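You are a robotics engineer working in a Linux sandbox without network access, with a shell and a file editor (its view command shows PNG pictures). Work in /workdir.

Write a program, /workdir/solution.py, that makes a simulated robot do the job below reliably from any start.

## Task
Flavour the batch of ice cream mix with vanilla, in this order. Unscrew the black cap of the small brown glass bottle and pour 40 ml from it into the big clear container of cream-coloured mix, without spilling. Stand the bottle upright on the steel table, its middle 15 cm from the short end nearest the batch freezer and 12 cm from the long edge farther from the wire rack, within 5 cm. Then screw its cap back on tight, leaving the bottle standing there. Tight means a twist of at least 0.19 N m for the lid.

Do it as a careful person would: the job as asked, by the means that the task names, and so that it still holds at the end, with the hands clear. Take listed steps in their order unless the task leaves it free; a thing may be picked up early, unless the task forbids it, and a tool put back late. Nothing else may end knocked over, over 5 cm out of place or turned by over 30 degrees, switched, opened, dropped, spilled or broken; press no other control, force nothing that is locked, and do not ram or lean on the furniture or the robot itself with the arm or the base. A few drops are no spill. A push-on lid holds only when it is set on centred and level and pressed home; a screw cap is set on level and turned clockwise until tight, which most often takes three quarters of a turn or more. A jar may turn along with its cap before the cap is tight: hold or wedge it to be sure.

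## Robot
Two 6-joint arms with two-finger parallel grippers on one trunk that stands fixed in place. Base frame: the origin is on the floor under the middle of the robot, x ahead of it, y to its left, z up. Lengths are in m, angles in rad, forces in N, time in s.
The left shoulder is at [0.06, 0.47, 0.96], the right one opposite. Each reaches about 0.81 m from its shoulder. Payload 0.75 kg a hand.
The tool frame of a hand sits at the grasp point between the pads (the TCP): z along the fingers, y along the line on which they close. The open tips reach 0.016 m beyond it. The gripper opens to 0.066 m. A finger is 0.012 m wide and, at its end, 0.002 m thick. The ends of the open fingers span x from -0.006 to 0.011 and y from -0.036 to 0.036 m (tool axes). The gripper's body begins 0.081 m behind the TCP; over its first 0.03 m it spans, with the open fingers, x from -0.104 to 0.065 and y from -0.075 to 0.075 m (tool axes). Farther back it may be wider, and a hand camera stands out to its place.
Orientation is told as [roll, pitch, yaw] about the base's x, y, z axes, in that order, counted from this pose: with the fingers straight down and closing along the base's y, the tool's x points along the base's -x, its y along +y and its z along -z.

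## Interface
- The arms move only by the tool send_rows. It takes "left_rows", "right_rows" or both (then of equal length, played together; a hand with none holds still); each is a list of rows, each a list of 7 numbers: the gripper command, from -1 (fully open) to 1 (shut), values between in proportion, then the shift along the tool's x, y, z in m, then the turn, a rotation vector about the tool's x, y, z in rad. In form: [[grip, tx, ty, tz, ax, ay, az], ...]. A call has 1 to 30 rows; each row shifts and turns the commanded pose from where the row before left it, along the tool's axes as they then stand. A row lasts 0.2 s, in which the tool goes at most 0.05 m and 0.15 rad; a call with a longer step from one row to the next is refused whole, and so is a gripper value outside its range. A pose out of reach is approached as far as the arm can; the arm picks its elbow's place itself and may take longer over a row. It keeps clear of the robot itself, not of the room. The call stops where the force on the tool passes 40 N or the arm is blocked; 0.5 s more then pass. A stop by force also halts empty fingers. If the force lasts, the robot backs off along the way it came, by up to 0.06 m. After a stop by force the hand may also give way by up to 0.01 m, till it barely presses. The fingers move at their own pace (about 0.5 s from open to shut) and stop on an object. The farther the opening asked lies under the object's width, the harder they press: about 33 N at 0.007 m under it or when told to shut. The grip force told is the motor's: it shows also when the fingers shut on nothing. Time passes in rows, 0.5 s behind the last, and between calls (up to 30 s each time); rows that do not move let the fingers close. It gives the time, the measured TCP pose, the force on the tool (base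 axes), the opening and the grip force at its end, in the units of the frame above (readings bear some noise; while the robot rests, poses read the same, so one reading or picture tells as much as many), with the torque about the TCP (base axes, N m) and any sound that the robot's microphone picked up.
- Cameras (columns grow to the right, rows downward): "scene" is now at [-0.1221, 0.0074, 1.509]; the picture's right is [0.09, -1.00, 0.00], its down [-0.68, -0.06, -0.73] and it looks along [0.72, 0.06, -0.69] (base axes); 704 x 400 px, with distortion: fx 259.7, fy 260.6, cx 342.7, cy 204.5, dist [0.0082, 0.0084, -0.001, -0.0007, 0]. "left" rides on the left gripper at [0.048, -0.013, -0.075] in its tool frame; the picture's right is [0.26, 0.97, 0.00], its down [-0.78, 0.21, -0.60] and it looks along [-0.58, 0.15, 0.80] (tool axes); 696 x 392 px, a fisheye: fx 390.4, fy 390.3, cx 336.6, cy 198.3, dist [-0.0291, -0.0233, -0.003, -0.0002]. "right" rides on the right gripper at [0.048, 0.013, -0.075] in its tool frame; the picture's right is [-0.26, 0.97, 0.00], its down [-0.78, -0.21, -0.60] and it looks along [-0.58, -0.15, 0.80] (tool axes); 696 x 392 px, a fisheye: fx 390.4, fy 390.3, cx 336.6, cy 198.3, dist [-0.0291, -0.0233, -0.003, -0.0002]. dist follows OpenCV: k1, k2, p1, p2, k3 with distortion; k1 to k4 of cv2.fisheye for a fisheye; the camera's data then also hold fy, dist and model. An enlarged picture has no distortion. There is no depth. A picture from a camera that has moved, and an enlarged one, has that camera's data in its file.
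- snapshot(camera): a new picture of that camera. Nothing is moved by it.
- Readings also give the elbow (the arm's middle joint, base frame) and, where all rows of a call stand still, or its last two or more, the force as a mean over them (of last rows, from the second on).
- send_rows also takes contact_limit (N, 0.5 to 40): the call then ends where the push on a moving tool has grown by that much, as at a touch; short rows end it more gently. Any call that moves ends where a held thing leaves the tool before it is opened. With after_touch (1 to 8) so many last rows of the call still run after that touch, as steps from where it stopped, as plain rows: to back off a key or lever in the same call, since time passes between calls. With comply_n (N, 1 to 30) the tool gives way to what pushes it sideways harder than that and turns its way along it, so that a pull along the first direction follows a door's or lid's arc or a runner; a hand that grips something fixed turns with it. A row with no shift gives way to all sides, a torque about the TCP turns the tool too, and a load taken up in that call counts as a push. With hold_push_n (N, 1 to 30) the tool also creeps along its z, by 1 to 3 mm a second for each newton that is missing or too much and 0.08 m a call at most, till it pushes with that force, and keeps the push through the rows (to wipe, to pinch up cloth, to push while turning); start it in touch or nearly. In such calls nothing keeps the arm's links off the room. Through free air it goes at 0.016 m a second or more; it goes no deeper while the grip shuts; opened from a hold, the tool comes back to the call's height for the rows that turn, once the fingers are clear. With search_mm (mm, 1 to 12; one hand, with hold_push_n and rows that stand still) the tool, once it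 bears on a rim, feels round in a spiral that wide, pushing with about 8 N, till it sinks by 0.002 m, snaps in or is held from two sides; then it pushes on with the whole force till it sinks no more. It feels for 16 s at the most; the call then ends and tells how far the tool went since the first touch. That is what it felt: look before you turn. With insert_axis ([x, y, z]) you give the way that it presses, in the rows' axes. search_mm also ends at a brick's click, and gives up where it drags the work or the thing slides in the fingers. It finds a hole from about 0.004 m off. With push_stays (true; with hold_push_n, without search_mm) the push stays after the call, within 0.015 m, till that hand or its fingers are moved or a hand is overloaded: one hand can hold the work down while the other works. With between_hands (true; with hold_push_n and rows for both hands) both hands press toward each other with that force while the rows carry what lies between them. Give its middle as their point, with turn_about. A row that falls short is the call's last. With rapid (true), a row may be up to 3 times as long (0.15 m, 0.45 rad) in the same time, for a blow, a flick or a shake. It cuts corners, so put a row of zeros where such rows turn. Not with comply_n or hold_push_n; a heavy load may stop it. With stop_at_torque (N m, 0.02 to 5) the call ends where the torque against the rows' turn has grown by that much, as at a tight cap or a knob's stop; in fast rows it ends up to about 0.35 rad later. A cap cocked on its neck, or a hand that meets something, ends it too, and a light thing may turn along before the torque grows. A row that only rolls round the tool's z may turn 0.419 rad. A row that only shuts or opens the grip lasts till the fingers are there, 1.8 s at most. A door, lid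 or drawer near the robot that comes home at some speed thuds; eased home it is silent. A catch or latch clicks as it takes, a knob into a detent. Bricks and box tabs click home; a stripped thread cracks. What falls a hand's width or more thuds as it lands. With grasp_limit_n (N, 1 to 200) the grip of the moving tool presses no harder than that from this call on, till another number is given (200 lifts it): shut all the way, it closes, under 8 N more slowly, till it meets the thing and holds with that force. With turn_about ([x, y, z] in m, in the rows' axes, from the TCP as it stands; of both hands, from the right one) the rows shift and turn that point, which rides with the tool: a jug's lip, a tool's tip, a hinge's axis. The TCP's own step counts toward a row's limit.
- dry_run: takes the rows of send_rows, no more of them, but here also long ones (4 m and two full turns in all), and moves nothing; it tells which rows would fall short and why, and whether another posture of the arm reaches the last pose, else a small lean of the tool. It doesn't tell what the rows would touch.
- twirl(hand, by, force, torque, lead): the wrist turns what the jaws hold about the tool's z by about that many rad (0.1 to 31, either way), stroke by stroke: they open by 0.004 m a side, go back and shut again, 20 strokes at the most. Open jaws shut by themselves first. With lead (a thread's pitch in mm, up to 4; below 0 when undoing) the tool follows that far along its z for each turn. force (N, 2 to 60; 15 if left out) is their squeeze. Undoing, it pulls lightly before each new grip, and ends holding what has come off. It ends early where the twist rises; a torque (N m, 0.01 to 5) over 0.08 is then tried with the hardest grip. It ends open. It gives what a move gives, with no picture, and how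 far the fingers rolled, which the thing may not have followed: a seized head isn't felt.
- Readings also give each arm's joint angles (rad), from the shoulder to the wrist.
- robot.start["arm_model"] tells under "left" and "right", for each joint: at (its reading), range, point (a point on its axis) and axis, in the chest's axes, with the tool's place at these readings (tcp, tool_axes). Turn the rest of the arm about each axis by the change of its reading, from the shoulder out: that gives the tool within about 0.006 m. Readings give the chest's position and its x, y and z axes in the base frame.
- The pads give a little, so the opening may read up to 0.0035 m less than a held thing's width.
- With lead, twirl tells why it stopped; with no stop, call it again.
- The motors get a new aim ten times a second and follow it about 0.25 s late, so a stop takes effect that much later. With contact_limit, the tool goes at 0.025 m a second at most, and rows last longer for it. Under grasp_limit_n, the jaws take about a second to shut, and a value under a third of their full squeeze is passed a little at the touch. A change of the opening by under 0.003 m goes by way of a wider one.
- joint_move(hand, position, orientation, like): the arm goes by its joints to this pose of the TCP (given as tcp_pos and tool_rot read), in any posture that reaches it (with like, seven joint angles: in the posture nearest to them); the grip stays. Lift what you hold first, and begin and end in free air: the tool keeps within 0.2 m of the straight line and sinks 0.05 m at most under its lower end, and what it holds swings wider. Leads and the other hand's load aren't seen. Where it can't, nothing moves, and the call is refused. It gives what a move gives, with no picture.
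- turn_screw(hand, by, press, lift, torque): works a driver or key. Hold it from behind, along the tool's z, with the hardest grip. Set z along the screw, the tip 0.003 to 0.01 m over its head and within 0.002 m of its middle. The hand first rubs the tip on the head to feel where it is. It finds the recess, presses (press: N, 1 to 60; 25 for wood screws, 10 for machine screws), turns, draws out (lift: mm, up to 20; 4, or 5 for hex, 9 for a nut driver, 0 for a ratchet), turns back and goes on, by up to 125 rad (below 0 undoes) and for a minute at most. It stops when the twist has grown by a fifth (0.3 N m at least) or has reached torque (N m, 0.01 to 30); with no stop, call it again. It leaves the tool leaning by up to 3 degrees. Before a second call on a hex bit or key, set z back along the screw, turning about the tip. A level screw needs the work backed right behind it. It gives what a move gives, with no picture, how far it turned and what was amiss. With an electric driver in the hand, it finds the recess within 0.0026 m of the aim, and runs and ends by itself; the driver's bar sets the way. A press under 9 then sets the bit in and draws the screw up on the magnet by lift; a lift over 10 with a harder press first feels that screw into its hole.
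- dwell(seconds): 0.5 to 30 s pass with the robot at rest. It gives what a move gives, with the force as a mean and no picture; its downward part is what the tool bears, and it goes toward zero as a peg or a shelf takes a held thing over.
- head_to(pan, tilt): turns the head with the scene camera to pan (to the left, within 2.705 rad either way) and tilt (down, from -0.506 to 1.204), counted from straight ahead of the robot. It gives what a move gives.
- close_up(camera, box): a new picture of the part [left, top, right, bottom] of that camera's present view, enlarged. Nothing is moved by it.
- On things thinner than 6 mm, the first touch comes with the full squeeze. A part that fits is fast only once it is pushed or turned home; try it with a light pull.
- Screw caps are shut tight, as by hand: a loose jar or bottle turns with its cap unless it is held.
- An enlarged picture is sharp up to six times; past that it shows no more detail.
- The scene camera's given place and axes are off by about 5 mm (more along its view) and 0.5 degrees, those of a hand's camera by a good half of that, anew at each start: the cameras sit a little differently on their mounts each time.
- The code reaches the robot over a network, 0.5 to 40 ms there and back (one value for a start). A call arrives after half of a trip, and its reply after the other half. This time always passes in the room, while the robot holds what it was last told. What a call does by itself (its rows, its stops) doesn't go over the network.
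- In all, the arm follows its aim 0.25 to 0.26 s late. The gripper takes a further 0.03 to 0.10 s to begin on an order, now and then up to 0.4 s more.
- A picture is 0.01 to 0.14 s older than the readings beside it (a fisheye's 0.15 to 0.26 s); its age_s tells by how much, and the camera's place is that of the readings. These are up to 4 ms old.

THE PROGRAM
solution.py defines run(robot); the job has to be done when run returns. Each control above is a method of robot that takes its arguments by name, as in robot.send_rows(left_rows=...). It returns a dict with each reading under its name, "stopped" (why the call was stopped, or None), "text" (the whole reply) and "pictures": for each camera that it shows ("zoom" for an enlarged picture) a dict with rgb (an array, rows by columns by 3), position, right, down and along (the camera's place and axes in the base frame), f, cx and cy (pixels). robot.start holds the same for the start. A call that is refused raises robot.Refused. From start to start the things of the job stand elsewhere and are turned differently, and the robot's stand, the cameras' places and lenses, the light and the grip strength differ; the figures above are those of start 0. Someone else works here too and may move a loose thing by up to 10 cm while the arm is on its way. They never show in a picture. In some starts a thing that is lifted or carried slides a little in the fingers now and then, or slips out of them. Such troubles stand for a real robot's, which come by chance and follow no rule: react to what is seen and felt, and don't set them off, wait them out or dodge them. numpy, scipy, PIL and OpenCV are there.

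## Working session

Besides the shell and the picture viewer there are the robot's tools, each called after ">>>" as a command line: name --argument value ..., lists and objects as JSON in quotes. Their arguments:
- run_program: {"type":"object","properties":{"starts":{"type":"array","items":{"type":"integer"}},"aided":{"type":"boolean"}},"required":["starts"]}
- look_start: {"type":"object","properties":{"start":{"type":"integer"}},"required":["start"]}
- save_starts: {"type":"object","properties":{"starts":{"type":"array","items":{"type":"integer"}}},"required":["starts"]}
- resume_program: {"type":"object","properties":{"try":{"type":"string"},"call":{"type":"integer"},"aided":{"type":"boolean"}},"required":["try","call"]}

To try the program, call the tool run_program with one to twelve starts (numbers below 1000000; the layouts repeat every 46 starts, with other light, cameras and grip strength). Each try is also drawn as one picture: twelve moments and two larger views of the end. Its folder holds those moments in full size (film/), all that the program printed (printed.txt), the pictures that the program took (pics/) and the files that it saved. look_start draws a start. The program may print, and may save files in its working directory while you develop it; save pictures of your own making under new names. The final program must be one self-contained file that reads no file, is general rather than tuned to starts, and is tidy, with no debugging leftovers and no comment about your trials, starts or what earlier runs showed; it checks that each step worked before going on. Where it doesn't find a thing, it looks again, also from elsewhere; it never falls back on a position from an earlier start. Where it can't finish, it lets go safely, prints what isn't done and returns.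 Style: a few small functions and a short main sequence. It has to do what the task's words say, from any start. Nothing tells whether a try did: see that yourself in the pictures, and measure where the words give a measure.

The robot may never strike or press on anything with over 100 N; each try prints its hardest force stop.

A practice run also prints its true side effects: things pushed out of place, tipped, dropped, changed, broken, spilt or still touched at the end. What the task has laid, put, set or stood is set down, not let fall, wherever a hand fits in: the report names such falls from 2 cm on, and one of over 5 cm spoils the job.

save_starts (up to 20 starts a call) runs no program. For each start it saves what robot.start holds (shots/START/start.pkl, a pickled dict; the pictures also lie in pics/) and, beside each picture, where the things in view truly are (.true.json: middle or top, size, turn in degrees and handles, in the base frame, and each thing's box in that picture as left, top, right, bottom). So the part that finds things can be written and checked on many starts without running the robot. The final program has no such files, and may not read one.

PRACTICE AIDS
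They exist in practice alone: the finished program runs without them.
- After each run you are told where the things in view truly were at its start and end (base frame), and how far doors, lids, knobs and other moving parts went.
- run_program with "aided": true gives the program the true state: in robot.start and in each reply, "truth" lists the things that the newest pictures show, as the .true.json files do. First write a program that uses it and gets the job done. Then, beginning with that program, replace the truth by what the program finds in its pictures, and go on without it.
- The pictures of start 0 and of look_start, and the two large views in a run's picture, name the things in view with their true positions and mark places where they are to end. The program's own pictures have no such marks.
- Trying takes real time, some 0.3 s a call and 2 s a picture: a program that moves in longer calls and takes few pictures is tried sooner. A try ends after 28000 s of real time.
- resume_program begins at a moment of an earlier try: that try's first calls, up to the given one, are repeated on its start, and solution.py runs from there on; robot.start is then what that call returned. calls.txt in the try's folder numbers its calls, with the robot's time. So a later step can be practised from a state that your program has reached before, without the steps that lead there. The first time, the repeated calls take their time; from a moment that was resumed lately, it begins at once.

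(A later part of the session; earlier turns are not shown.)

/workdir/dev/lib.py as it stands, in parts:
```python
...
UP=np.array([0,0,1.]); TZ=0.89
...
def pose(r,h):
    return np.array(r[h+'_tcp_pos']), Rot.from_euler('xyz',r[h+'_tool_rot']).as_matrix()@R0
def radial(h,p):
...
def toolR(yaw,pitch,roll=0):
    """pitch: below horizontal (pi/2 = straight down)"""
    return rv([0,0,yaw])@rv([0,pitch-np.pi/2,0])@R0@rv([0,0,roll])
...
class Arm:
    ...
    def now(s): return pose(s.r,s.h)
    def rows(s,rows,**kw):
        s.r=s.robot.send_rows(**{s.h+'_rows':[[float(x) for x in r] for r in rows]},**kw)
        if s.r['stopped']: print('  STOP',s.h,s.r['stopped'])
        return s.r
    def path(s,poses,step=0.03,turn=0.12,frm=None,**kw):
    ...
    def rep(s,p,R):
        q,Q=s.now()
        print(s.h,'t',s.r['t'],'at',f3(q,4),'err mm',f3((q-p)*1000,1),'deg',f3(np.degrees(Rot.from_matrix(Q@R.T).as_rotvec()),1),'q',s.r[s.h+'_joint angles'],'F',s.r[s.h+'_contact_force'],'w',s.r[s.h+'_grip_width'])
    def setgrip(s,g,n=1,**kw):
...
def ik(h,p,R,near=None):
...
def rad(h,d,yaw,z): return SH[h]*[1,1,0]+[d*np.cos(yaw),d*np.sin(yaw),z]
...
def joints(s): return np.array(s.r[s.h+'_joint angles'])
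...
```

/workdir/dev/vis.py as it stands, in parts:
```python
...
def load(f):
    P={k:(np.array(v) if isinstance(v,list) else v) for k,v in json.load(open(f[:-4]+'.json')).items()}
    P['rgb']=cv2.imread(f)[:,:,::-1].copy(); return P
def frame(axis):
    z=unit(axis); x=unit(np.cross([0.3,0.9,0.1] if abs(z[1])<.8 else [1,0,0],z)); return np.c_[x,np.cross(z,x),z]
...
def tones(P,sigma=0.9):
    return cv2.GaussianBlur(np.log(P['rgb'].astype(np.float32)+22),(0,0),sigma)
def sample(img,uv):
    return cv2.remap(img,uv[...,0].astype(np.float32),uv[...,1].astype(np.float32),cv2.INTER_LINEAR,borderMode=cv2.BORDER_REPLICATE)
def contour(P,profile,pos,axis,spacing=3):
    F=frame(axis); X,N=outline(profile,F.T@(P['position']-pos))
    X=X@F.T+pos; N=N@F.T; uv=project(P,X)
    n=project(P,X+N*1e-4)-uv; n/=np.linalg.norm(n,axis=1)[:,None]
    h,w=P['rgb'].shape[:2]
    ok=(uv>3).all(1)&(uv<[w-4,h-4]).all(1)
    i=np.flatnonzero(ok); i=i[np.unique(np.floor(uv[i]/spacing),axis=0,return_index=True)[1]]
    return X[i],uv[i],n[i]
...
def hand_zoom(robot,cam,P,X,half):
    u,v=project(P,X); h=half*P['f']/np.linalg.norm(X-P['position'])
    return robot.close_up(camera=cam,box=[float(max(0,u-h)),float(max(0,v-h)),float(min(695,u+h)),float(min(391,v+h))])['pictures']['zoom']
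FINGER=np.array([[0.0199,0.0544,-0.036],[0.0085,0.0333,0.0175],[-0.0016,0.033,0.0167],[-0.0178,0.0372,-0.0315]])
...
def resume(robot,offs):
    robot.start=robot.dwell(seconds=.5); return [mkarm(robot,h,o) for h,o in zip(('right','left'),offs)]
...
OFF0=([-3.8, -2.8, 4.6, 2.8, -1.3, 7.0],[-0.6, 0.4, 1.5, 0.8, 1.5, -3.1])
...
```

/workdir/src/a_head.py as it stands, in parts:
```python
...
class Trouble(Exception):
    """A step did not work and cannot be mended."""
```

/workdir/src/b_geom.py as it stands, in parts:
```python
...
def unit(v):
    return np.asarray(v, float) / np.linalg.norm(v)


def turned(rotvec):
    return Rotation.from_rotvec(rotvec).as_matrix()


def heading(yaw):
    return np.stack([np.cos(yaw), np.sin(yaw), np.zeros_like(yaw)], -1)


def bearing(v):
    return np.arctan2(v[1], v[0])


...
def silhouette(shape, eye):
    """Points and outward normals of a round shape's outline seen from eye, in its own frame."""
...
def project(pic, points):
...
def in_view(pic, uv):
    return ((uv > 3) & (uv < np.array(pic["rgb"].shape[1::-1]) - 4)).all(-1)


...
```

```bash
cd /workdir/src; cat > d_fit.py <<'E'


# ---------------------------------------------------------------- fitting a shape in a picture

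def outline(pic, shape, foot, axis, spacing=3):
    """Points on a round shape's outline and top rim, their pixels and their normals there."""
    axes = frame(axis)
    eye = (pic["position"] - foot) @ axes
    points, normals = silhouette(shape, eye)
    radius, top = shape[-2]
    if eye[2] > top + .03:
        ring = heading(bearing(eye) + np.linspace(-1.3, 1.3, 80))
        points, normals = np.r_[points, ring * radius + UP * top], np.r_[normals, ring]
    points = foot + points @ axes.T
    uv = project(pic, points)
    normals = project(pic, points + normals @ axes.T * 1e-4) - uv
    keep = np.flatnonzero(in_view(pic, uv))
    keep = keep[np.unique(np.floor(uv[keep] / spacing), axis=0, return_index=True)[1]]
    return points[keep], uv[keep], normals[keep] / np.linalg.norm(normals[keep], axis=1)[:, None]


def match_outline(pic, shape, foot, axis, reach):
    """The place within reach of foot where the picture's edges suit the shape best."""
    sight = foot + axis * shape[-1][1] / 2 - pic["position"]
    view, pixel = frame(sight), np.linalg.norm(sight) / pic["f"]
    step = max(2.5 * pixel, reach / 18)
    grey = tones(pic, step / pixel * .5).mean(2)
    slope = np.dstack(np.gradient(grey)[::-1])
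    slope /= np.linalg.norm(slope, axis=2, keepdims=True) + .03
    s = np.arange(-reach, reach + 1e-9, step)
    shifts = np.stack(np.meshgrid(s, s), -1).reshape(-1, 2) @ view[:, :2].T
    best = (-9, foot, axis)
    for depth in np.linspace(-1, 1, 5) * min(reach, .02):
        for lean in (-.06, 0, .06) if shape is not CAP else (0,):
            leant = turned(view[:, 2] * lean) @ axis
            base = foot + view[:, 2] * depth + (axis - leant) * shape[-1][1] / 2
            points, _, normals = outline(pic, shape, base, leant, 6)
            if len(points) < 10:
                continue
            uv = project(pic, points + shifts[:, None])
            found = sample(slope, uv)
            across = (found * normals).sum(-1)
            askew = np.abs(found[..., 0] * normals[:, 1] - found[..., 1] * normals[:, 0])
            suits = np.clip(np.maximum(across, -.5 * across) - askew, 0, 1)
            score = np.where(in_view(pic, uv), suits, .15).mean(1)
            if score.max() > best[0]:
                best = score.max(), base + shifts[score.argmax()], leant
    return best[1:]


def nearest_edges(image, uv, normals, width):
    """Offset along each normal of the likeliest edge within width pixels, and its strength."""
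    offsets = np.arange(-width, width + .01, .25)
    line = uv[:, None] + normals[:, None] * offsets[:, None]
    across, along = normals[:, None], (normals[:, ::-1] * [-1, 1])[:, None]
    outer, inner = [sum(sample(image, line + side * across + k * along) for k in (-1.5, 0, 1.5))
                    for side in (1, -1)]
    step = (outer - inner) / (outer + inner + 132).mean((1, 2), keepdims=True) * 1.15
    strength = np.linalg.norm(step, axis=2) * np.where(step.sum(2) > 0, 1, .5)
    peaks = (strength >= np.roll(strength, 1, 1)) & (strength >= np.roll(strength, -1, 1))
    strength[:, [0, -1]] = 0
    strength *= peaks
    best = (strength / (strength + .1) * np.exp(-.5 * (offsets / width) ** 2)).argmax(1)
    return offsets[best], strength[np.arange(len(best)), best]


def fit(pic, shape, foot, axis, reach, lean=.06, rise=.02):
    """A round shape's foot and axis near the given ones, and the share of its outline seen.

    lean and rise tell how far the axis and the foot's height may differ from the given ones.
    """
    image = cv2.GaussianBlur(pic["rgb"].astype(np.float32), (0, 0), .9)
    prior, stiffness = (foot, axis), 3 / np.array([.02, .02, rise, lean, lean]) ** 2
    foot, axis = match_outline(pic, shape, foot, axis, reach)
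    half = shape[-1][1] / 2
    for width in (7, 5, 4, 3, 2.5, 2, 2):
        points, uv, normals = outline(pic, shape, foot, axis)
        if len(points) < 10:
            return foot, axis, 0.0
        offsets, strength = nearest_edges(image, uv, normals, width)
        pivots, middle = frame(axis)[:, :2], foot + axis * half
        moves = [*np.eye(3), *(np.cross(p, points - middle) for p in pivots.T)]
        jacobian = np.stack([((project(pic, points + m * 1e-5) - uv) * normals).sum(1) * 1e5
                             for m in moves], 1)
        home, change = np.r_[prior[0] - foot, np.cross(axis, prior[1]) @ pivots], np.zeros(5)
        for _ in range(8):
            miss = offsets - jacobian @ change
            weight = strength ** 2 / (strength ** 2 + .0036) / (1 + (4 * miss / width) ** 2) ** 2
            change = np.linalg.solve(jacobian.T @ (jacobian * weight[:, None]) + np.diag(stiffness),
                                     jacobian.T @ (weight * offsets) + stiffness * home)
        axis = turned(pivots @ change[3:]) @ axis
        foot = middle + change[:3] - axis * half
    return foot, axis, float(np.mean((np.abs(miss) < 1.2) & (strength > .04)))


def enlarge(robot, camera, pic, shape, foot, axis, margin):
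    """A new picture of the shape and its surroundings, enlarged where that gains anything."""
    points = outline(pic, shape, foot, axis)[0]
    if len(points) > 10:
        uv, pad = project(pic, points), margin * pic["f"] / np.linalg.norm(foot - pic["position"])
        low = np.maximum(uv.min(0) - pad, 0)
        high = np.minimum(uv.max(0) + pad, np.array(pic["rgb"].shape[1::-1]) - 1)
        if (high - low).max() < 260:
            box = [float(v) for v in (*low, *high)]
            return robot.close_up(camera=camera, box=box)["pictures"]["zoom"]
    return robot.snapshot(camera=camera)["pictures"][camera]


def mounted(pic, sign, error):
    """A hand camera's picture placed in the tool frame, given its mount's error."""
    along = unit([-.5767, -.1526 * sign, .8026])
    axes = turned(error[3:]) @ frame(along, np.array([-.2558 * sign, .9667, 0]))
    return dict(pic, position=np.array([.0483, .0126 * sign, -.0746]) + error[:3],
                right=axes[:, 0], down=axes[:, 1], along=axes[:, 2])


def mount_error(pic, sign):
    """How a hand camera sits on its mount, told by the edges of the open fingers."""
    corners = np.array([[.0199, .0544, -.036], [.0085, .0333, .0175],
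                        [-.0016, .033, .0167], [-.0178, .0372, -.0315]])
    spans = np.linspace(.35, .9, 14), np.linspace(.12, .9, 8), np.linspace(.1, .9, 14)
    edges = [(a + (b - a) * t, b - a) for a, b, s in zip(corners, corners[1:], spans) for t in s]
    points, tangents = np.array(edges).transpose(1, 0, 2)
    points, tangents = np.r_[points, points * [1, -1, 1]], np.r_[tangents, tangents * [-1, 1, -1]]
    error = np.zeros(6)
    nominal = mounted(pic, sign, error)
    along = project(nominal, points + tangents * 1e-3) - project(nominal, points)
    normals = along[:, ::-1] * [-1, 1] / np.linalg.norm(along, axis=1)[:, None]
    s = np.arange(-.009, .0091, .0007)
    shifts = np.stack(np.meshgrid(s, s, s), -1).reshape(-1, 3)
    uv, grey = project(nominal, points - shifts[:, None]), tones(pic).mean(2)
    contrast = sample(grey, uv + normals * 3) - sample(grey, uv - normals * 3)
    error[:3] = shifts[np.clip(contrast, -.5, .5).mean(1).argmax()]
    grey = cv2.GaussianBlur(pic["rgb"].mean(2).astype(np.float32), (0, 0), .8)
    for width in (4, 3, 2):
        offsets = np.arange(-width, width + .01, .2)
        line = project(mounted(pic, sign, error), points)[:, None] + normals[:, None] * offsets[:, None]
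        contrast = sample(grey, line + normals[:, None]) - sample(grey, line - normals[:, None])
        found, clear = line[np.arange(len(line)), contrast.argmax(1)], contrast.max(1) > 8

        def misses(x):
            miss = ((project(mounted(pic, sign, x), points) - found) * normals).sum(1)
            return np.r_[miss * clear, x / np.repeat([.006, .004], 3)]

        error = least_squares(misses, error, loss="soft_l1", f_scale=.5, x_scale=1e-3).x
    return error
E
cat > e_arm.py <<'E'


# ---------------------------------------------------------------- the arms

UPPER_ARM, FOREARM, HAND, ELBOW_OFFSET = .3059, .300, .1997, .1974
FINGERS_DOWN = np.diag([-1.0, 1, -1])
STICTION = np.array([.0015, .014, 0, .006, .006, .006, .010])      # each joint's lag, either way
OPEN, AJAR, SHUT = -1.0, -0.3, 1.0


def tool_axes(yaw, pitch):
    """Fingers pointing toward yaw and pitch below the level, the camera underneath."""
    return turned(UP * yaw) @ turned([0, pitch - np.pi / 2, 0]) @ FINGERS_DOWN


def difference(start, end):
    return np.r_[end[0] - start[0], Rotation.from_matrix(end[1] @ start[1].T).as_rotvec()]


class Arm:
    """One arm with its camera. A pose is (position, axes) of the tool."""

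    def __init__(self, robot, side, readings):
        self.robot, self.side, self.readings = robot, side, readings
        self.sign = 1 if side == "right" else -1
        self.shoulder = np.array([.06, -.47 * self.sign, .96])
        self.grip, self.slack = OPEN, np.zeros(7)
        self.lens = robot.start["pictures"][side]
        self.mount = mount_error(self.lens, self.sign)

    def read(self, name):
        return np.array(self.readings[f"{self.side}_{name}"])

    def pose(self):
        return self.read("tcp_pos"), Rotation.from_euler("xyz", self.read("tool_rot")).as_matrix() @ FINGERS_DOWN

    def outward(self, point):
        return bearing(point - self.shoulder)

    def forward(self, q):
        base = turned(UP * self.sign * q[0])
        forearm = base @ turned([0, q[1] + q[3], 0])
        axes = forearm @ Rotation.from_euler("ZYZ", q[4:] * [self.sign, 1, self.sign]).as_matrix()
        upper = base @ turned([0, q[1] + ELBOW_OFFSET, 0])
        return self.shoulder + UPPER_ARM * upper[:, 2] + FOREARM * forearm[:, 2] + HAND * axes[:, 2], axes

    def inverse(self, pose):
        """Joint angles for a pose, with the forearm twisted least."""
        wrist = pose[0] - HAND * pose[1][:, 2] - self.shoulder
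        span, slope = np.linalg.norm(wrist), np.arctan2(np.hypot(*wrist[:2]), wrist[2])
        upper, lower = [np.arccos(np.clip((a * a + span * span - b * b) / (2 * a * span), -1, 1))
                        for a, b in ((UPPER_ARM, FOREARM), (FOREARM, UPPER_ARM))]
        hand = (turned(UP * bearing(wrist)) @ turned([0, slope + lower, 0])).T @ pose[1]
        twist = np.arctan(hand[1, 2] / hand[0, 2]) if abs(hand[2, 2]) < 1 - 1e-6 else 0.0
        hand = turned(-UP * twist) @ hand
        bend, roll = np.arctan2(hand[0, 2], hand[2, 2]), np.arctan2(hand[1, 0], hand[1, 1])
        return [self.sign * bearing(wrist), slope - upper - ELBOW_OFFSET, 0.0,
                upper + lower + ELBOW_OFFSET, self.sign * twist, bend, self.sign * roll]

    def send(self, rows, **options):
        """Play rows of shifts and turns; tells whether they were stopped."""
        for i in range(0, len(rows), 30):
            batch = [[self.grip, *map(float, row)] for row in rows[i:i + 30]]
            self.readings.update(self.robot.send_rows(**{f"{self.side}_rows": batch}, **options))
            if self.readings["stopped"]:
                self.slack = np.zeros(7)
                return True
        return False

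    def set_grip(self, grip):
        self.grip = grip
        self.send(np.zeros((2, 6)))
        return float(self.read("grip_width"))

    def follow(self, poses, pace=.02):
        """Go along straight lines through the poses."""
        (position, axes), rows = self.pose(), []
        for end in poses:
            turn = Rotation.from_matrix(axes.T @ end[1]).as_rotvec()
            count = int(max(np.linalg.norm(end[0] - position) / pace, np.linalg.norm(turn) / .12)) + 1
            for _ in range(count):
                rows.append([*((end[0] - position) @ axes / count), *(turn / count)])
                axes = axes @ turned(turn / count)
            position = end[0]
        return self.send(rows)

    def nudge(self, pose, pace=.02):
        """One move toward the pose, longer by the lag of each joint that has to reverse."""
        q, scale = self.read("joint angles"), np.repeat([1, .15], 3)
        jacobian = np.array([difference(self.forward(q), self.forward(q + 1e-5 * e)) * 1e5
                             for e in np.eye(7)]).T
        scaled = jacobian * scale[:, None]
        wanted = np.linalg.solve(scaled.T @ scaled + .012 ** 2 * np.eye(7),
                                 scaled.T @ (difference(self.pose(), pose) * scale))
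        moving = np.abs(wanted) > [.0008, .0012, 1, .002, .005, .004, .005]
        take_up = np.where(moving, np.sign(wanted) * STICTION - self.slack, 0)
        extra = jacobian @ take_up
        if self.follow([(pose[0] + extra[:3], turned(extra[3:]) @ pose[1])], pace):
            return True
        left_over = np.where(np.abs(wanted) < .03, wanted - (self.read("joint angles") - q), np.sign(wanted))
        self.slack = np.clip(self.slack + take_up + left_over, -STICTION, STICTION)
        return False

    def settle(self, pose, within=.0012, pace=.02):
        """Bring the tool to the pose despite sag and friction."""
        for _ in range(8):
            error = difference(self.pose(), pose)
            if np.linalg.norm(error[:3]) < within and np.linalg.norm(error[3:]) < 10 * within:
                return
            if self.nudge(pose, pace):
                raise Trouble(f"the {self.side} arm was stopped: {self.readings['stopped']}")
        if np.linalg.norm(self.pose()[0] - pose[0]) > .01 + within:
            raise Trouble(f"the {self.side} arm does not get where it should")

    def swing(self, pose):
        """Go to the pose by the joints."""
        before = self.read("joint angles")
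        angles = Rotation.from_matrix(pose[1] @ FINGERS_DOWN).as_euler("xyz")
        self.readings.update(self.robot.joint_move(
            hand=self.side, position=pose[0].tolist(), orientation=angles.tolist(),
            like=[float(q) for q in self.inverse(pose)]))
        self.slack = np.sign(self.read("joint angles") - before) * STICTION
        if self.readings["stopped"]:
            raise Trouble(f"the {self.side} arm was stopped: {self.readings['stopped']}")

    def shift(self, offset, within=.004, pace=.02):
        position, axes = self.pose()
        self.settle((position + offset, axes), within, pace)

    def touch_down(self, path, depth):
        """Lower the tool along path(height) till it stops following; tells the height reached.

        Height 0 is where the touch is expected, and it is sought down to -depth.
        """
        base, up = path(0)[0], unit(path(.01)[0] - path(0)[0])
        heights, lags = [(self.pose()[0] - base) @ up], [0.0]
        while heights[-1] > -depth and not self.nudge(path(heights[-1] - .004), pace=.0025):
            heights.append((self.pose()[0] - base) @ up)
            sunk = heights[-2] - heights[-1]
            lags.append(lags[-1] + .004 - sunk if sunk < .0015 else 0.0)
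            if lags[-1] > (.006 if heights[-1] < .004 else .014):
                self.send([[*(up @ self.pose()[1] * lags[-1] * .7), 0, 0, 0]])
                break
        return (self.pose()[0] - base) @ up

    def placed(self, pic):
        pic, (position, axes) = mounted(pic, self.sign, self.mount), self.pose()
        return dict(pic, position=position + axes @ pic["position"],
                    **{k: axes @ pic[k] for k in ("right", "down", "along")})

    def picture(self, shape, foot, axis, margin):
        return self.placed(enlarge(self.robot, self.side, self.placed(self.lens), shape, foot, axis, margin))
E
cd ..; cat > t3.py <<'E'
import pickle,sys,glob
sys.path.insert(0,'/workdir/dev')
import vis,lib
exec(''.join(open(f'/workdir/src/{n}.py').read() for n in ('a_head','b_geom','c_scene','d_fit','e_arm')))
class Rb: start=pickle.load(open('shots/0/start.pkl','rb'))
for h in ('right','left'):
    A=Arm(Rb,h,dict(Rb.start)); print(np.round(A.mount*1000,1))
    for p,R in ((lib.rad(h,.4,.5,1.),lib.toolR(.9,.2,.1)),(lib.rad(h,.4,-.5,1.1),lib.toolR(-.5,1.5,2.))):
        q=np.array(A.inverse((p,R))); print(np.round(q,3),np.round(lib.ik(h,p,R),3),np.abs(difference(A.forward(q),(p,R))).max())
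E
python3 t3.py
```

```text
[-3.8 -2.8  4.6  2.8 -1.3  7. ]
[ 0.166 -0.088  0.     2.504 -1.01  -0.887  0.711] [ 0.166 -0.088  0.     2.504 -1.01  -0.887  0.711] 1.1522918134871788e-16
[-0.5    0.1    0.     1.315 -0.     1.656  2.   ] [-0.5    0.1    0.     1.315 -0.     1.656  2.   ] 2.777736843164966e-16
[-0.6  0.4  1.5  0.8  1.5 -3.1]
[-0.166 -0.088  0.     2.504  1.01  -0.887 -0.711] [-0.166 -0.088  0.     2.504  1.01  -0.887 -0.711] 1.1522918134871788e-16
[ 0.5    0.1    0.     1.315 -0.     1.656 -2.   ] [ 0.5    0.1    0.     1.315 -0.     1.656 -2.   ] 2.220446049250313e-16
```

```bash
cd /workdir; tail -5 runs/019_start0/calls.txt | cut -c1-150; cat > solution.py <<'E'
import sys; sys.path.insert(0,'/workdir/dev')
from vis import *
def show(L,robot,tag):
    r=robot.snapshot(camera='scene') if tag else {}
    y=[t['yaw'] for t in r.get('truth',[]) if t['name'] in('lid','vanilla extract bottle') and t['centre'][1]<.3]
    print('q7',L.joints()[6],'T',L.r['left_wrist_torque'][2],'RT',L.r['right_wrist_torque'][2],'z',L.now()[0][2],y,{k:v for k,v in extra(L.r).items() if 'allow' not in k and k!='t' and v})
def run(robot):
    R,L=resume(robot,OFF0); R.grip=1; L.grip=1
    show(L,robot,1)
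    for i in range(24):
        L.rows([[1,0,0,0,0,0,.0125]]*2); show(L,robot,i%3==2)
    print('back')
    for i in range(24):
        L.rows([[1,0,0,0,0,0,-.0125]]*2); show(L,robot,i%3==2)
E
N=$(grep -c . runs/019_start0/calls.txt); echo $N
```

```text
97 74.1 s snapshot
98 75.9 s send_rows
99 75.9 s snapshot
100 77.7 s send_rows
101 77.7 s snapshot
101
```

```bash
cd /workdir && ls && ls src dev && cat src/a_head.py src/b_geom.py
```

```text
dev
last
par
pics
runs
shots
solution.py
src
start0
t1.py
t2.py
t3.py
tab.py
dev:
__pycache__
corners.py
lib.py
mont.py
offs.npy
rect.py
tscene.py
ttab.py
vis.py

src:
a_head.py
b_geom.py
c_scene.py
d_fit.py
e_arm.py
"""Pour 40 ml of vanilla into the ice cream mix, stand the bottle at its place and cap it.

One hand (the worker) turns the cap and pours; the other (the helper) steadies the bottle.
Lengths are in m, angles in rad, volumes in ml; positions are in the base frame as the arms read it.
"""
from collections import namedtuple

import cv2
import numpy as np
from scipy.optimize import least_squares
from scipy.spatial.transform import Rotation

DOSE = 40.0
GOAL_ON_TABLE = (0.15, 0.12)        # from the short end, from the long edge
TABLE_Z = 0.89
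UP = np.array([0.0, 0.0, 1.0])

# The round things, as (radius, height) outlines from the foot upward.
GLASS = [(0, 0), (.027, 0), (.0287, .001), (.0295, .003), (.0295, .083), (.029, .0868),
         (.0272, .091), (.0239, .095), (.0142, .1066), (.0123, .1095), (.0115, .113),
         (.0115, .1174), (.0144, .1177), (.0144, .1191), (.0115, .1194)]
OPEN_BOTTLE = GLASS + [(.0115, .135), (0, .135)]
CAPPED_BOTTLE = GLASS + [(.0115, .123), (.0146, .123), (.0146, .137), (.0137, .138), (0, .138)]
CAP = [(0, 0), (.0146, 0), (.0146, .014), (.0137, .015), (0, .015)]
CONTAINER = [(0, 0), (.087, 0), (.091, .004), (.105, .277), (.11, .278), (.11, .284), (0, .284)]


class Trouble(Exception):
    """A step did not work and cannot be mended."""


# ---------------------------------------------------------------- geometry

def unit(v):
    return np.asarray(v, float) / np.linalg.norm(v)


def turned(rotvec):
    return Rotation.from_rotvec(rotvec).as_matrix()


def heading(yaw):
    return np.stack([np.cos(yaw), np.sin(yaw), np.zeros_like(yaw)], -1)


def bearing(v):
    return np.arctan2(v[1], v[0])


def wrap(angle):
    return (angle + np.pi) % (2 * np.pi) - np.pi


def apart(a, b):
    """Distance as seen from above."""
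    return np.linalg.norm((np.asarray(a) - b)[..., :2], axis=-1)


def frame(axis, toward=(0.3, 0.9, 0.1)):
    """Axes (as columns) with z along axis and x as near to toward as can be."""
    z = unit(axis)
    x = unit(toward - z * (z @ toward))
    return np.c_[x, np.cross(z, x), z]


def silhouette(shape, eye):
    """Points and outward normals of a round shape's outline seen from eye, in its own frame."""
    corners, samples, before = np.array(shape, float), [], None
    for a, b in zip(corners[:-1], corners[1:]):
        slope = np.arctan2(a[0] - b[0], b[1] - a[1])
        if before is not None:
            samples += [(*a, t) for t in np.arange(before, slope, 0.02)]
        n = max(1, int(np.linalg.norm(b - a) / corners.max() * 170))
        samples += [(*(a + (b - a) * (i + .5) / n), slope) for i in range(n)]
        before = slope
    r, z, slope = np.array(samples).T
    cos = (np.cos(slope) * r + np.sin(slope) * (z - eye[2])) / (
        np.maximum(np.cos(slope), 1e-6) * np.hypot(*eye[:2]) + 1e-12)
    r, z, slope, cos = [np.tile(v[np.abs(cos) < 1], 2) for v in (r, z, slope, cos)]
    out = heading(bearing(eye) + np.arccos(cos) * np.repeat([1, -1], len(cos) // 2))
    points = out * r[:, None] + UP * z[:, None]
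    normals = out * np.cos(slope)[:, None] + UP * np.sin(slope)[:, None]
    ray = (points - eye) / np.linalg.norm(points - eye, axis=1)[:, None]
    along = np.linspace(-1, 1, 121)[None, :, None] * corners.max()
    probe = (points + normals * 0.0004)[:, None] + ray[:, None] * along
    heights = corners[:, 1] + 1e-9 * np.arange(len(corners))
    radius = np.interp(probe[..., 2], heights, corners[:, 0], left=-1, right=-1)
    free = (apart(probe, 0) >= radius).all(1)
    return points[free], normals[free]


# ---------------------------------------------------------------- pictures

def project(pic, points):
    d = np.asarray(points, float) - pic["position"]
    x, y, z = d @ pic["right"], d @ pic["down"], d @ pic["along"]
    k = pic.get("dist")
    if pic.get("model") == "fisheye":
        r = np.maximum(np.hypot(x, y), 1e-9)
        t = np.arctan2(r, z)
        scale = t * np.polyval([k[3], k[2], k[1], k[0], 1], t * t) / r
        a, b = x * scale, y * scale
    else:
        a, b = x / np.maximum(z, 1e-3), y / np.maximum(z, 1e-3)
        if k is not None:
            r2 = np.minimum(a * a + b * b, 4)
            gain = np.polyval([k[4], k[1], k[0], 1], r2)
            a, b = (a * gain + 2 * k[2] * a * b + k[3] * (r2 + 2 * a * a),
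                    b * gain + 2 * k[3] * a * b + k[2] * (r2 + 2 * b * b))
    return np.stack([pic["cx"] + pic["f"] * a, pic["cy"] + pic.get("fy", pic["f"]) * b], -1)


def in_view(pic, uv):
    return ((uv > 3) & (uv < np.array(pic["rgb"].shape[1::-1]) - 4)).all(-1)


def tones(pic, blur=0.9):
    """Logarithmic colours, in which contrasts do not depend on the light."""
    return cv2.GaussianBlur(np.log(pic["rgb"].astype(np.float32) + 22), (0, 0), blur)


def sample(image, uv):
    uv = uv.astype(np.float32)
    return cv2.remap(image, uv[..., 0], uv[..., 1], cv2.INTER_LINEAR,
                     borderMode=cv2.BORDER_REPLICATE)
```

```bash
cd /workdir && cat src/c_scene.py src/d_fit.py
```

```text
# ---------------------------------------------------------------- finding things from the head

class Table(namedtuple("Table", "corner axes")):
    """The corner between the freezer's end and the front edge, and the two edges' directions."""

    def point(self, along, inward):
        return self.corner + np.stack([along, inward], -1) @ self.axes

    def coordinates(self, point):
        return (point - self.corner) @ self.axes.T


def edge_ends(plan, seen):
    """How well an edge runs down the rows from each cell of a plan view, and ends there."""
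    smooth = cv2.blur(plan, (2, 5))
    contrast = np.abs(np.roll(smooth, 1, 1) - np.roll(smooth, -2, 1))
    lengthwise = np.abs(np.roll(smooth, 2, 0) - np.roll(smooth, -2, 0))
    total = np.cumsum(np.where(seen, np.sqrt(np.clip(contrast - lengthwise, 0, .25)), .15), 0)
    ahead = [(np.roll(total, -n, 0) - total) / n for n in (100, 25)]
    behind = (total - np.roll(total, 30, 0)) / 30
    return .6 * ahead[0] + .4 * ahead[1] - .6 * behind


def top_edges(pic, table):
    """The table with each edge moved to the innermost line: the apron shows a second one."""
    grey, shift = tones(pic, 0.7).mean(2), np.zeros(3)
    across = np.arange(-.012, .028, .001)
    for along, inward in (table.axes, table.axes[::-1]):
        strip = table.corner + np.arange(.03, .2, .002)[:, None, None] * along
        strip = sample(grey, project(pic, strip + across[:, None] * inward))
        contrast = np.median(np.abs(np.gradient(strip, axis=1)), 0)
        peaks = (contrast >= np.roll(contrast, 1)) & (contrast >= np.roll(contrast, -1))
        shift += inward * across[peaks & (contrast > .5 * contrast.max())].max()
    return Table(table.corner + shift, table.axes)


def find_table(pic, container):
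    """The corner, right of the container and nearer, where two square edges end: (score, Table)."""
    middle, s = np.array([.33, -.15, TABLE_Z]), np.arange(-.9, .9, .004)
    grid = np.stack(np.meshgrid(s, s, [0], indexing="ij"), -1)[:, :, 0]
    uv = project(pic, middle + grid)
    view = np.dstack([sample(tones(pic, 0.7).mean(2), uv), in_view(pic, uv)]).astype(np.float32)
    best = (0, None)
    for yaw in np.radians(np.arange(-70, 30)):
        axes = heading(np.array([yaw + np.pi / 2, yaw]))
        offset = grid[..., :2] @ axes
        plan = sample(view, (offset[..., 1::-1] - s[0]) / (s[1] - s[0]))
        plan, seen = plan[..., 0], plan[..., 1] > .99
        score = edge_ends(plan, seen) + .7 * edge_ends(plan.T, seen.T).T
        score *= seen & (np.abs(offset[..., 0]) < .16) & (np.abs(offset[..., 1]) < .55)
        score *= ((container - middle) @ axes.T - grid[..., :2] > .06).all(-1)
        i = np.unravel_index(score.argmax(), score.shape)
        if score[i] > best[0]:
            best = score[i], Table(middle + offset[i], axes)
    return best[0], best[1] and top_edges(pic, best[1])


def scan(pic, shape, marks, rate, allowed):
    """The best rated of the allowed places for a round shape on the table: (score, place).

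    rate is given the colours just outside and inside the outline, and at the marks on the shape.
    """
    colours, eye, best = tones(pic), pic["position"], (-9, None)
    colours -= np.median(colours[::8, ::8], (0, 1))
    step = max(0.003, max(shape)[0] / 20)
    for d in np.arange(.3, 1.1, step):
        yaw = np.arange(-1.3, 1.3, step / d)
        places = eye * [1, 1, 0] + UP * TABLE_Z + d * heading(yaw)
        valid = allowed(places) & in_view(pic, project(pic, places))
        if not valid.any():
            continue
        points, normals = silhouette(shape, np.array([-d, 0, eye[2] - TABLE_Z]))
        keep = np.unique(np.floor(points / (1.6 * step)), axis=0, return_index=True)[1]
        edge, gap = points[keep], normals[keep] * 1.6 * np.hypot(d, .55) / pic["f"]
        places, axes = places[valid], turned(-yaw[valid, None] * UP)
        score = rate(*[sample(colours, project(pic, places[:, None] + p @ axes))
                       for p in (edge + gap, edge - gap, np.array(marks, float))])
        if score.max() > best[0]:
            best = score.max(), places[score.argmax()]
    return best


def rate_dark(outside, inside, marks):
    contrast = np.clip((outside - inside).mean(2), -.1, .5).mean(1) * 2
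    return contrast - np.clip(marks[..., 1:].mean(2) + .8, 0, 1).mean(1)


def rate_cream(outside, inside, marks):
    """The marks are arcs across the front: the first on the mix's surface, the others below it."""
    contrast = np.minimum(np.linalg.norm(outside - inside, axis=2), .25).mean(1) / .2
    cream = [c @ [-.3, 1, -.7] for c in (marks, outside)]
    tint = np.clip((cream[0] - np.median(cream[1], axis=1, keepdims=True)) / .03, -1, 1)
    arcs = marks[..., 1].reshape(len(marks), 7, -1)
    surface = np.clip((arcs[:, 0] - arcs[:, 1]) / .15, -1, 1)
    mottle = np.abs(np.diff(arcs[:, 1:], axis=1)).mean((1, 2))
    return contrast + .5 * tint.mean(1) + .5 * surface.mean(1) - 4 * mottle


def on_table(table):
    return lambda places: (np.abs(table.coordinates(places) - [.35, .25]) < [.35, .25]).all(1)


def find_bottle(pic, table, shape):
    glass = [(-.012, y, .127) for y in (-.006, 0, .006)]
    glass += [(-.025, y, z) for y in (-.012, 0, .012) for z in (.01, .088, .095)]
    return scan(pic, shape, glass, rate_dark, on_table(table))


def find_container(pic):
    mix = [(-r * np.cos(a), r * np.sin(a), z)
           for z in (.212, .196, .16, .13, .1, .07, .04)
           for r in [np.interp(z, [0, .284], [.09, .103])] for a in np.linspace(-1, 1, 9)]
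    return scan(pic, CONTAINER, mix, rate_cream, lambda places: np.abs(places[:, 0] - .55) < .25)


# ---------------------------------------------------------------- fitting a shape in a picture

def outline(pic, shape, foot, axis, spacing=3):
    """Points on a round shape's outline and top rim, their pixels and their normals there."""
    axes = frame(axis)
    eye = (pic["position"] - foot) @ axes
    points, normals = silhouette(shape, eye)
    radius, top = shape[-2]
    if eye[2] > top + .03:
        ring = heading(bearing(eye) + np.linspace(-1.3, 1.3, 80))
        points, normals = np.r_[points, ring * radius + UP * top], np.r_[normals, ring]
    points = foot + points @ axes.T
    uv = project(pic, points)
    normals = project(pic, points + normals @ axes.T * 1e-4) - uv
    keep = np.flatnonzero(in_view(pic, uv))
    keep = keep[np.unique(np.floor(uv[keep] / spacing), axis=0, return_index=True)[1]]
    return points[keep], uv[keep], normals[keep] / np.linalg.norm(normals[keep], axis=1)[:, None]


def match_outline(pic, shape, foot, axis, reach):
    """The place within reach of foot where the picture's edges suit the shape best."""
    sight = foot + axis * shape[-1][1] / 2 - pic["position"]
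    view, pixel = frame(sight), np.linalg.norm(sight) / pic["f"]
    step = max(2.5 * pixel, reach / 18)
    grey = tones(pic, step / pixel * .5).mean(2)
    slope = np.dstack(np.gradient(grey)[::-1])
    slope /= np.linalg.norm(slope, axis=2, keepdims=True) + .03
    s = np.arange(-reach, reach + 1e-9, step)
    shifts = np.stack(np.meshgrid(s, s), -1).reshape(-1, 2) @ view[:, :2].T
    best = (-9, foot, axis)
    for depth in np.linspace(-1, 1, 5) * min(reach, .02):
        for lean in (-.06, 0, .06) if shape is not CAP else (0,):
            leant = turned(view[:, 2] * lean) @ axis
            base = foot + view[:, 2] * depth + (axis - leant) * shape[-1][1] / 2
            points, _, normals = outline(pic, shape, base, leant, 6)
            if len(points) < 10:
                continue
            uv = project(pic, points + shifts[:, None])
            found = sample(slope, uv)
            across = (found * normals).sum(-1)
            askew = np.abs(found[..., 0] * normals[:, 1] - found[..., 1] * normals[:, 0])
            suits = np.clip(np.maximum(across, -.5 * across) - askew, 0, 1)
            score = np.where(in_view(pic, uv), suits, .15).mean(1)
            if score.max() > best[0]:
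                best = score.max(), base + shifts[score.argmax()], leant
    return best[1:]


def nearest_edges(image, uv, normals, width):
    """Offset along each normal of the likeliest edge within width pixels, and its strength."""
    offsets = np.arange(-width, width + .01, .25)
    line = uv[:, None] + normals[:, None] * offsets[:, None]
    across, along = normals[:, None], (normals[:, ::-1] * [-1, 1])[:, None]
    outer, inner = [sum(sample(image, line + side * across + k * along) for k in (-1.5, 0, 1.5))
                    for side in (1, -1)]
    step = (outer - inner) / (outer + inner + 132).mean((1, 2), keepdims=True) * 1.15
    strength = np.linalg.norm(step, axis=2) * np.where(step.sum(2) > 0, 1, .5)
    peaks = (strength >= np.roll(strength, 1, 1)) & (strength >= np.roll(strength, -1, 1))
    strength[:, [0, -1]] = 0
    strength *= peaks
    best = (strength / (strength + .1) * np.exp(-.5 * (offsets / width) ** 2)).argmax(1)
    return offsets[best], strength[np.arange(len(best)), best]


def fit(pic, shape, foot, axis, reach, lean=.06, rise=.02):
    """A round shape's foot and axis near the given ones, and the share of its outline seen.

    lean and rise tell how far the axis and the foot's height may differ from the given ones.
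    """
    image = cv2.GaussianBlur(pic["rgb"].astype(np.float32), (0, 0), .9)
    prior, stiffness = (foot, axis), 3 / np.array([.02, .02, rise, lean, lean]) ** 2
    foot, axis = match_outline(pic, shape, foot, axis, reach)
    half = shape[-1][1] / 2
    for width in (7, 5, 4, 3, 2.5, 2, 2):
        points, uv, normals = outline(pic, shape, foot, axis)
        if len(points) < 10:
            return foot, axis, 0.0
        offsets, strength = nearest_edges(image, uv, normals, width)
        pivots, middle = frame(axis)[:, :2], foot + axis * half
        moves = [*np.eye(3), *(np.cross(p, points - middle) for p in pivots.T)]
        jacobian = np.stack([((project(pic, points + m * 1e-5) - uv) * normals).sum(1) * 1e5
                             for m in moves], 1)
        home, change = np.r_[prior[0] - foot, np.cross(axis, prior[1]) @ pivots], np.zeros(5)
        for _ in range(8):
            miss = offsets - jacobian @ change
            weight = strength ** 2 / (strength ** 2 + .0036) / (1 + (4 * miss / width) ** 2) ** 2
            change = np.linalg.solve(jacobian.T @ (jacobian * weight[:, None]) + np.diag(stiffness),
                                     jacobian.T @ (weight * offsets) + stiffness * home)
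        axis = turned(pivots @ change[3:]) @ axis
        foot = middle + change[:3] - axis * half
    return foot, axis, float(np.mean((np.abs(miss) < 1.2) & (strength > .04)))


def enlarge(robot, camera, pic, shape, foot, axis, margin):
    """A new picture of the shape and its surroundings, enlarged where that gains anything."""
    points = outline(pic, shape, foot, axis)[0]
    if len(points) > 10:
        uv, pad = project(pic, points), margin * pic["f"] / np.linalg.norm(foot - pic["position"])
        low = np.maximum(uv.min(0) - pad, 0)
        high = np.minimum(uv.max(0) + pad, np.array(pic["rgb"].shape[1::-1]) - 1)
        if (high - low).max() < 260:
            box = [float(v) for v in (*low, *high)]
            return robot.close_up(camera=camera, box=box)["pictures"]["zoom"]
    return robot.snapshot(camera=camera)["pictures"][camera]


def mounted(pic, sign, error):
    """A hand camera's picture placed in the tool frame, given its mount's error."""
    along = unit([-.5767, -.1526 * sign, .8026])
    axes = turned(error[3:]) @ frame(along, np.array([-.2558 * sign, .9667, 0]))
    return dict(pic, position=np.array([.0483, .0126 * sign, -.0746]) + error[:3],
                right=axes[:, 0], down=axes[:, 1], along=axes[:, 2])


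def mount_error(pic, sign):
    """How a hand camera sits on its mount, told by the edges of the open fingers."""
    corners = np.array([[.0199, .0544, -.036], [.0085, .0333, .0175],
                        [-.0016, .033, .0167], [-.0178, .0372, -.0315]])
    spans = np.linspace(.35, .9, 14), np.linspace(.12, .9, 8), np.linspace(.1, .9, 14)
    edges = [(a + (b - a) * t, b - a) for a, b, s in zip(corners, corners[1:], spans) for t in s]
    points, tangents = np.array(edges).transpose(1, 0, 2)
    points, tangents = np.r_[points, points * [1, -1, 1]], np.r_[tangents, tangents * [-1, 1, -1]]
    error = np.zeros(6)
    nominal = mounted(pic, sign, error)
    along = project(nominal, points + tangents * 1e-3) - project(nominal, points)
    normals = along[:, ::-1] * [-1, 1] / np.linalg.norm(along, axis=1)[:, None]
    s = np.arange(-.009, .0091, .0007)
    shifts = np.stack(np.meshgrid(s, s, s), -1).reshape(-1, 3)
    uv, grey = project(nominal, points - shifts[:, None]), tones(pic).mean(2)
    contrast = sample(grey, uv + normals * 3) - sample(grey, uv - normals * 3)
    error[:3] = shifts[np.clip(contrast, -.5, .5).mean(1).argmax()]
    grey = cv2.GaussianBlur(pic["rgb"].mean(2).astype(np.float32), (0, 0), .8)
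    for width in (4, 3, 2):
        offsets = np.arange(-width, width + .01, .2)
        line = project(mounted(pic, sign, error), points)[:, None] + normals[:, None] * offsets[:, None]
        contrast = sample(grey, line + normals[:, None]) - sample(grey, line - normals[:, None])
        found, clear = line[np.arange(len(line)), contrast.argmax(1)], contrast.max(1) > 8

        def misses(x):
            miss = ((project(mounted(pic, sign, x), points) - found) * normals).sum(1)
            return np.r_[miss * clear, x / np.repeat([.006, .004], 3)]

        error = least_squares(misses, error, loss="soft_l1", f_scale=.5, x_scale=1e-3).x
    return error
```

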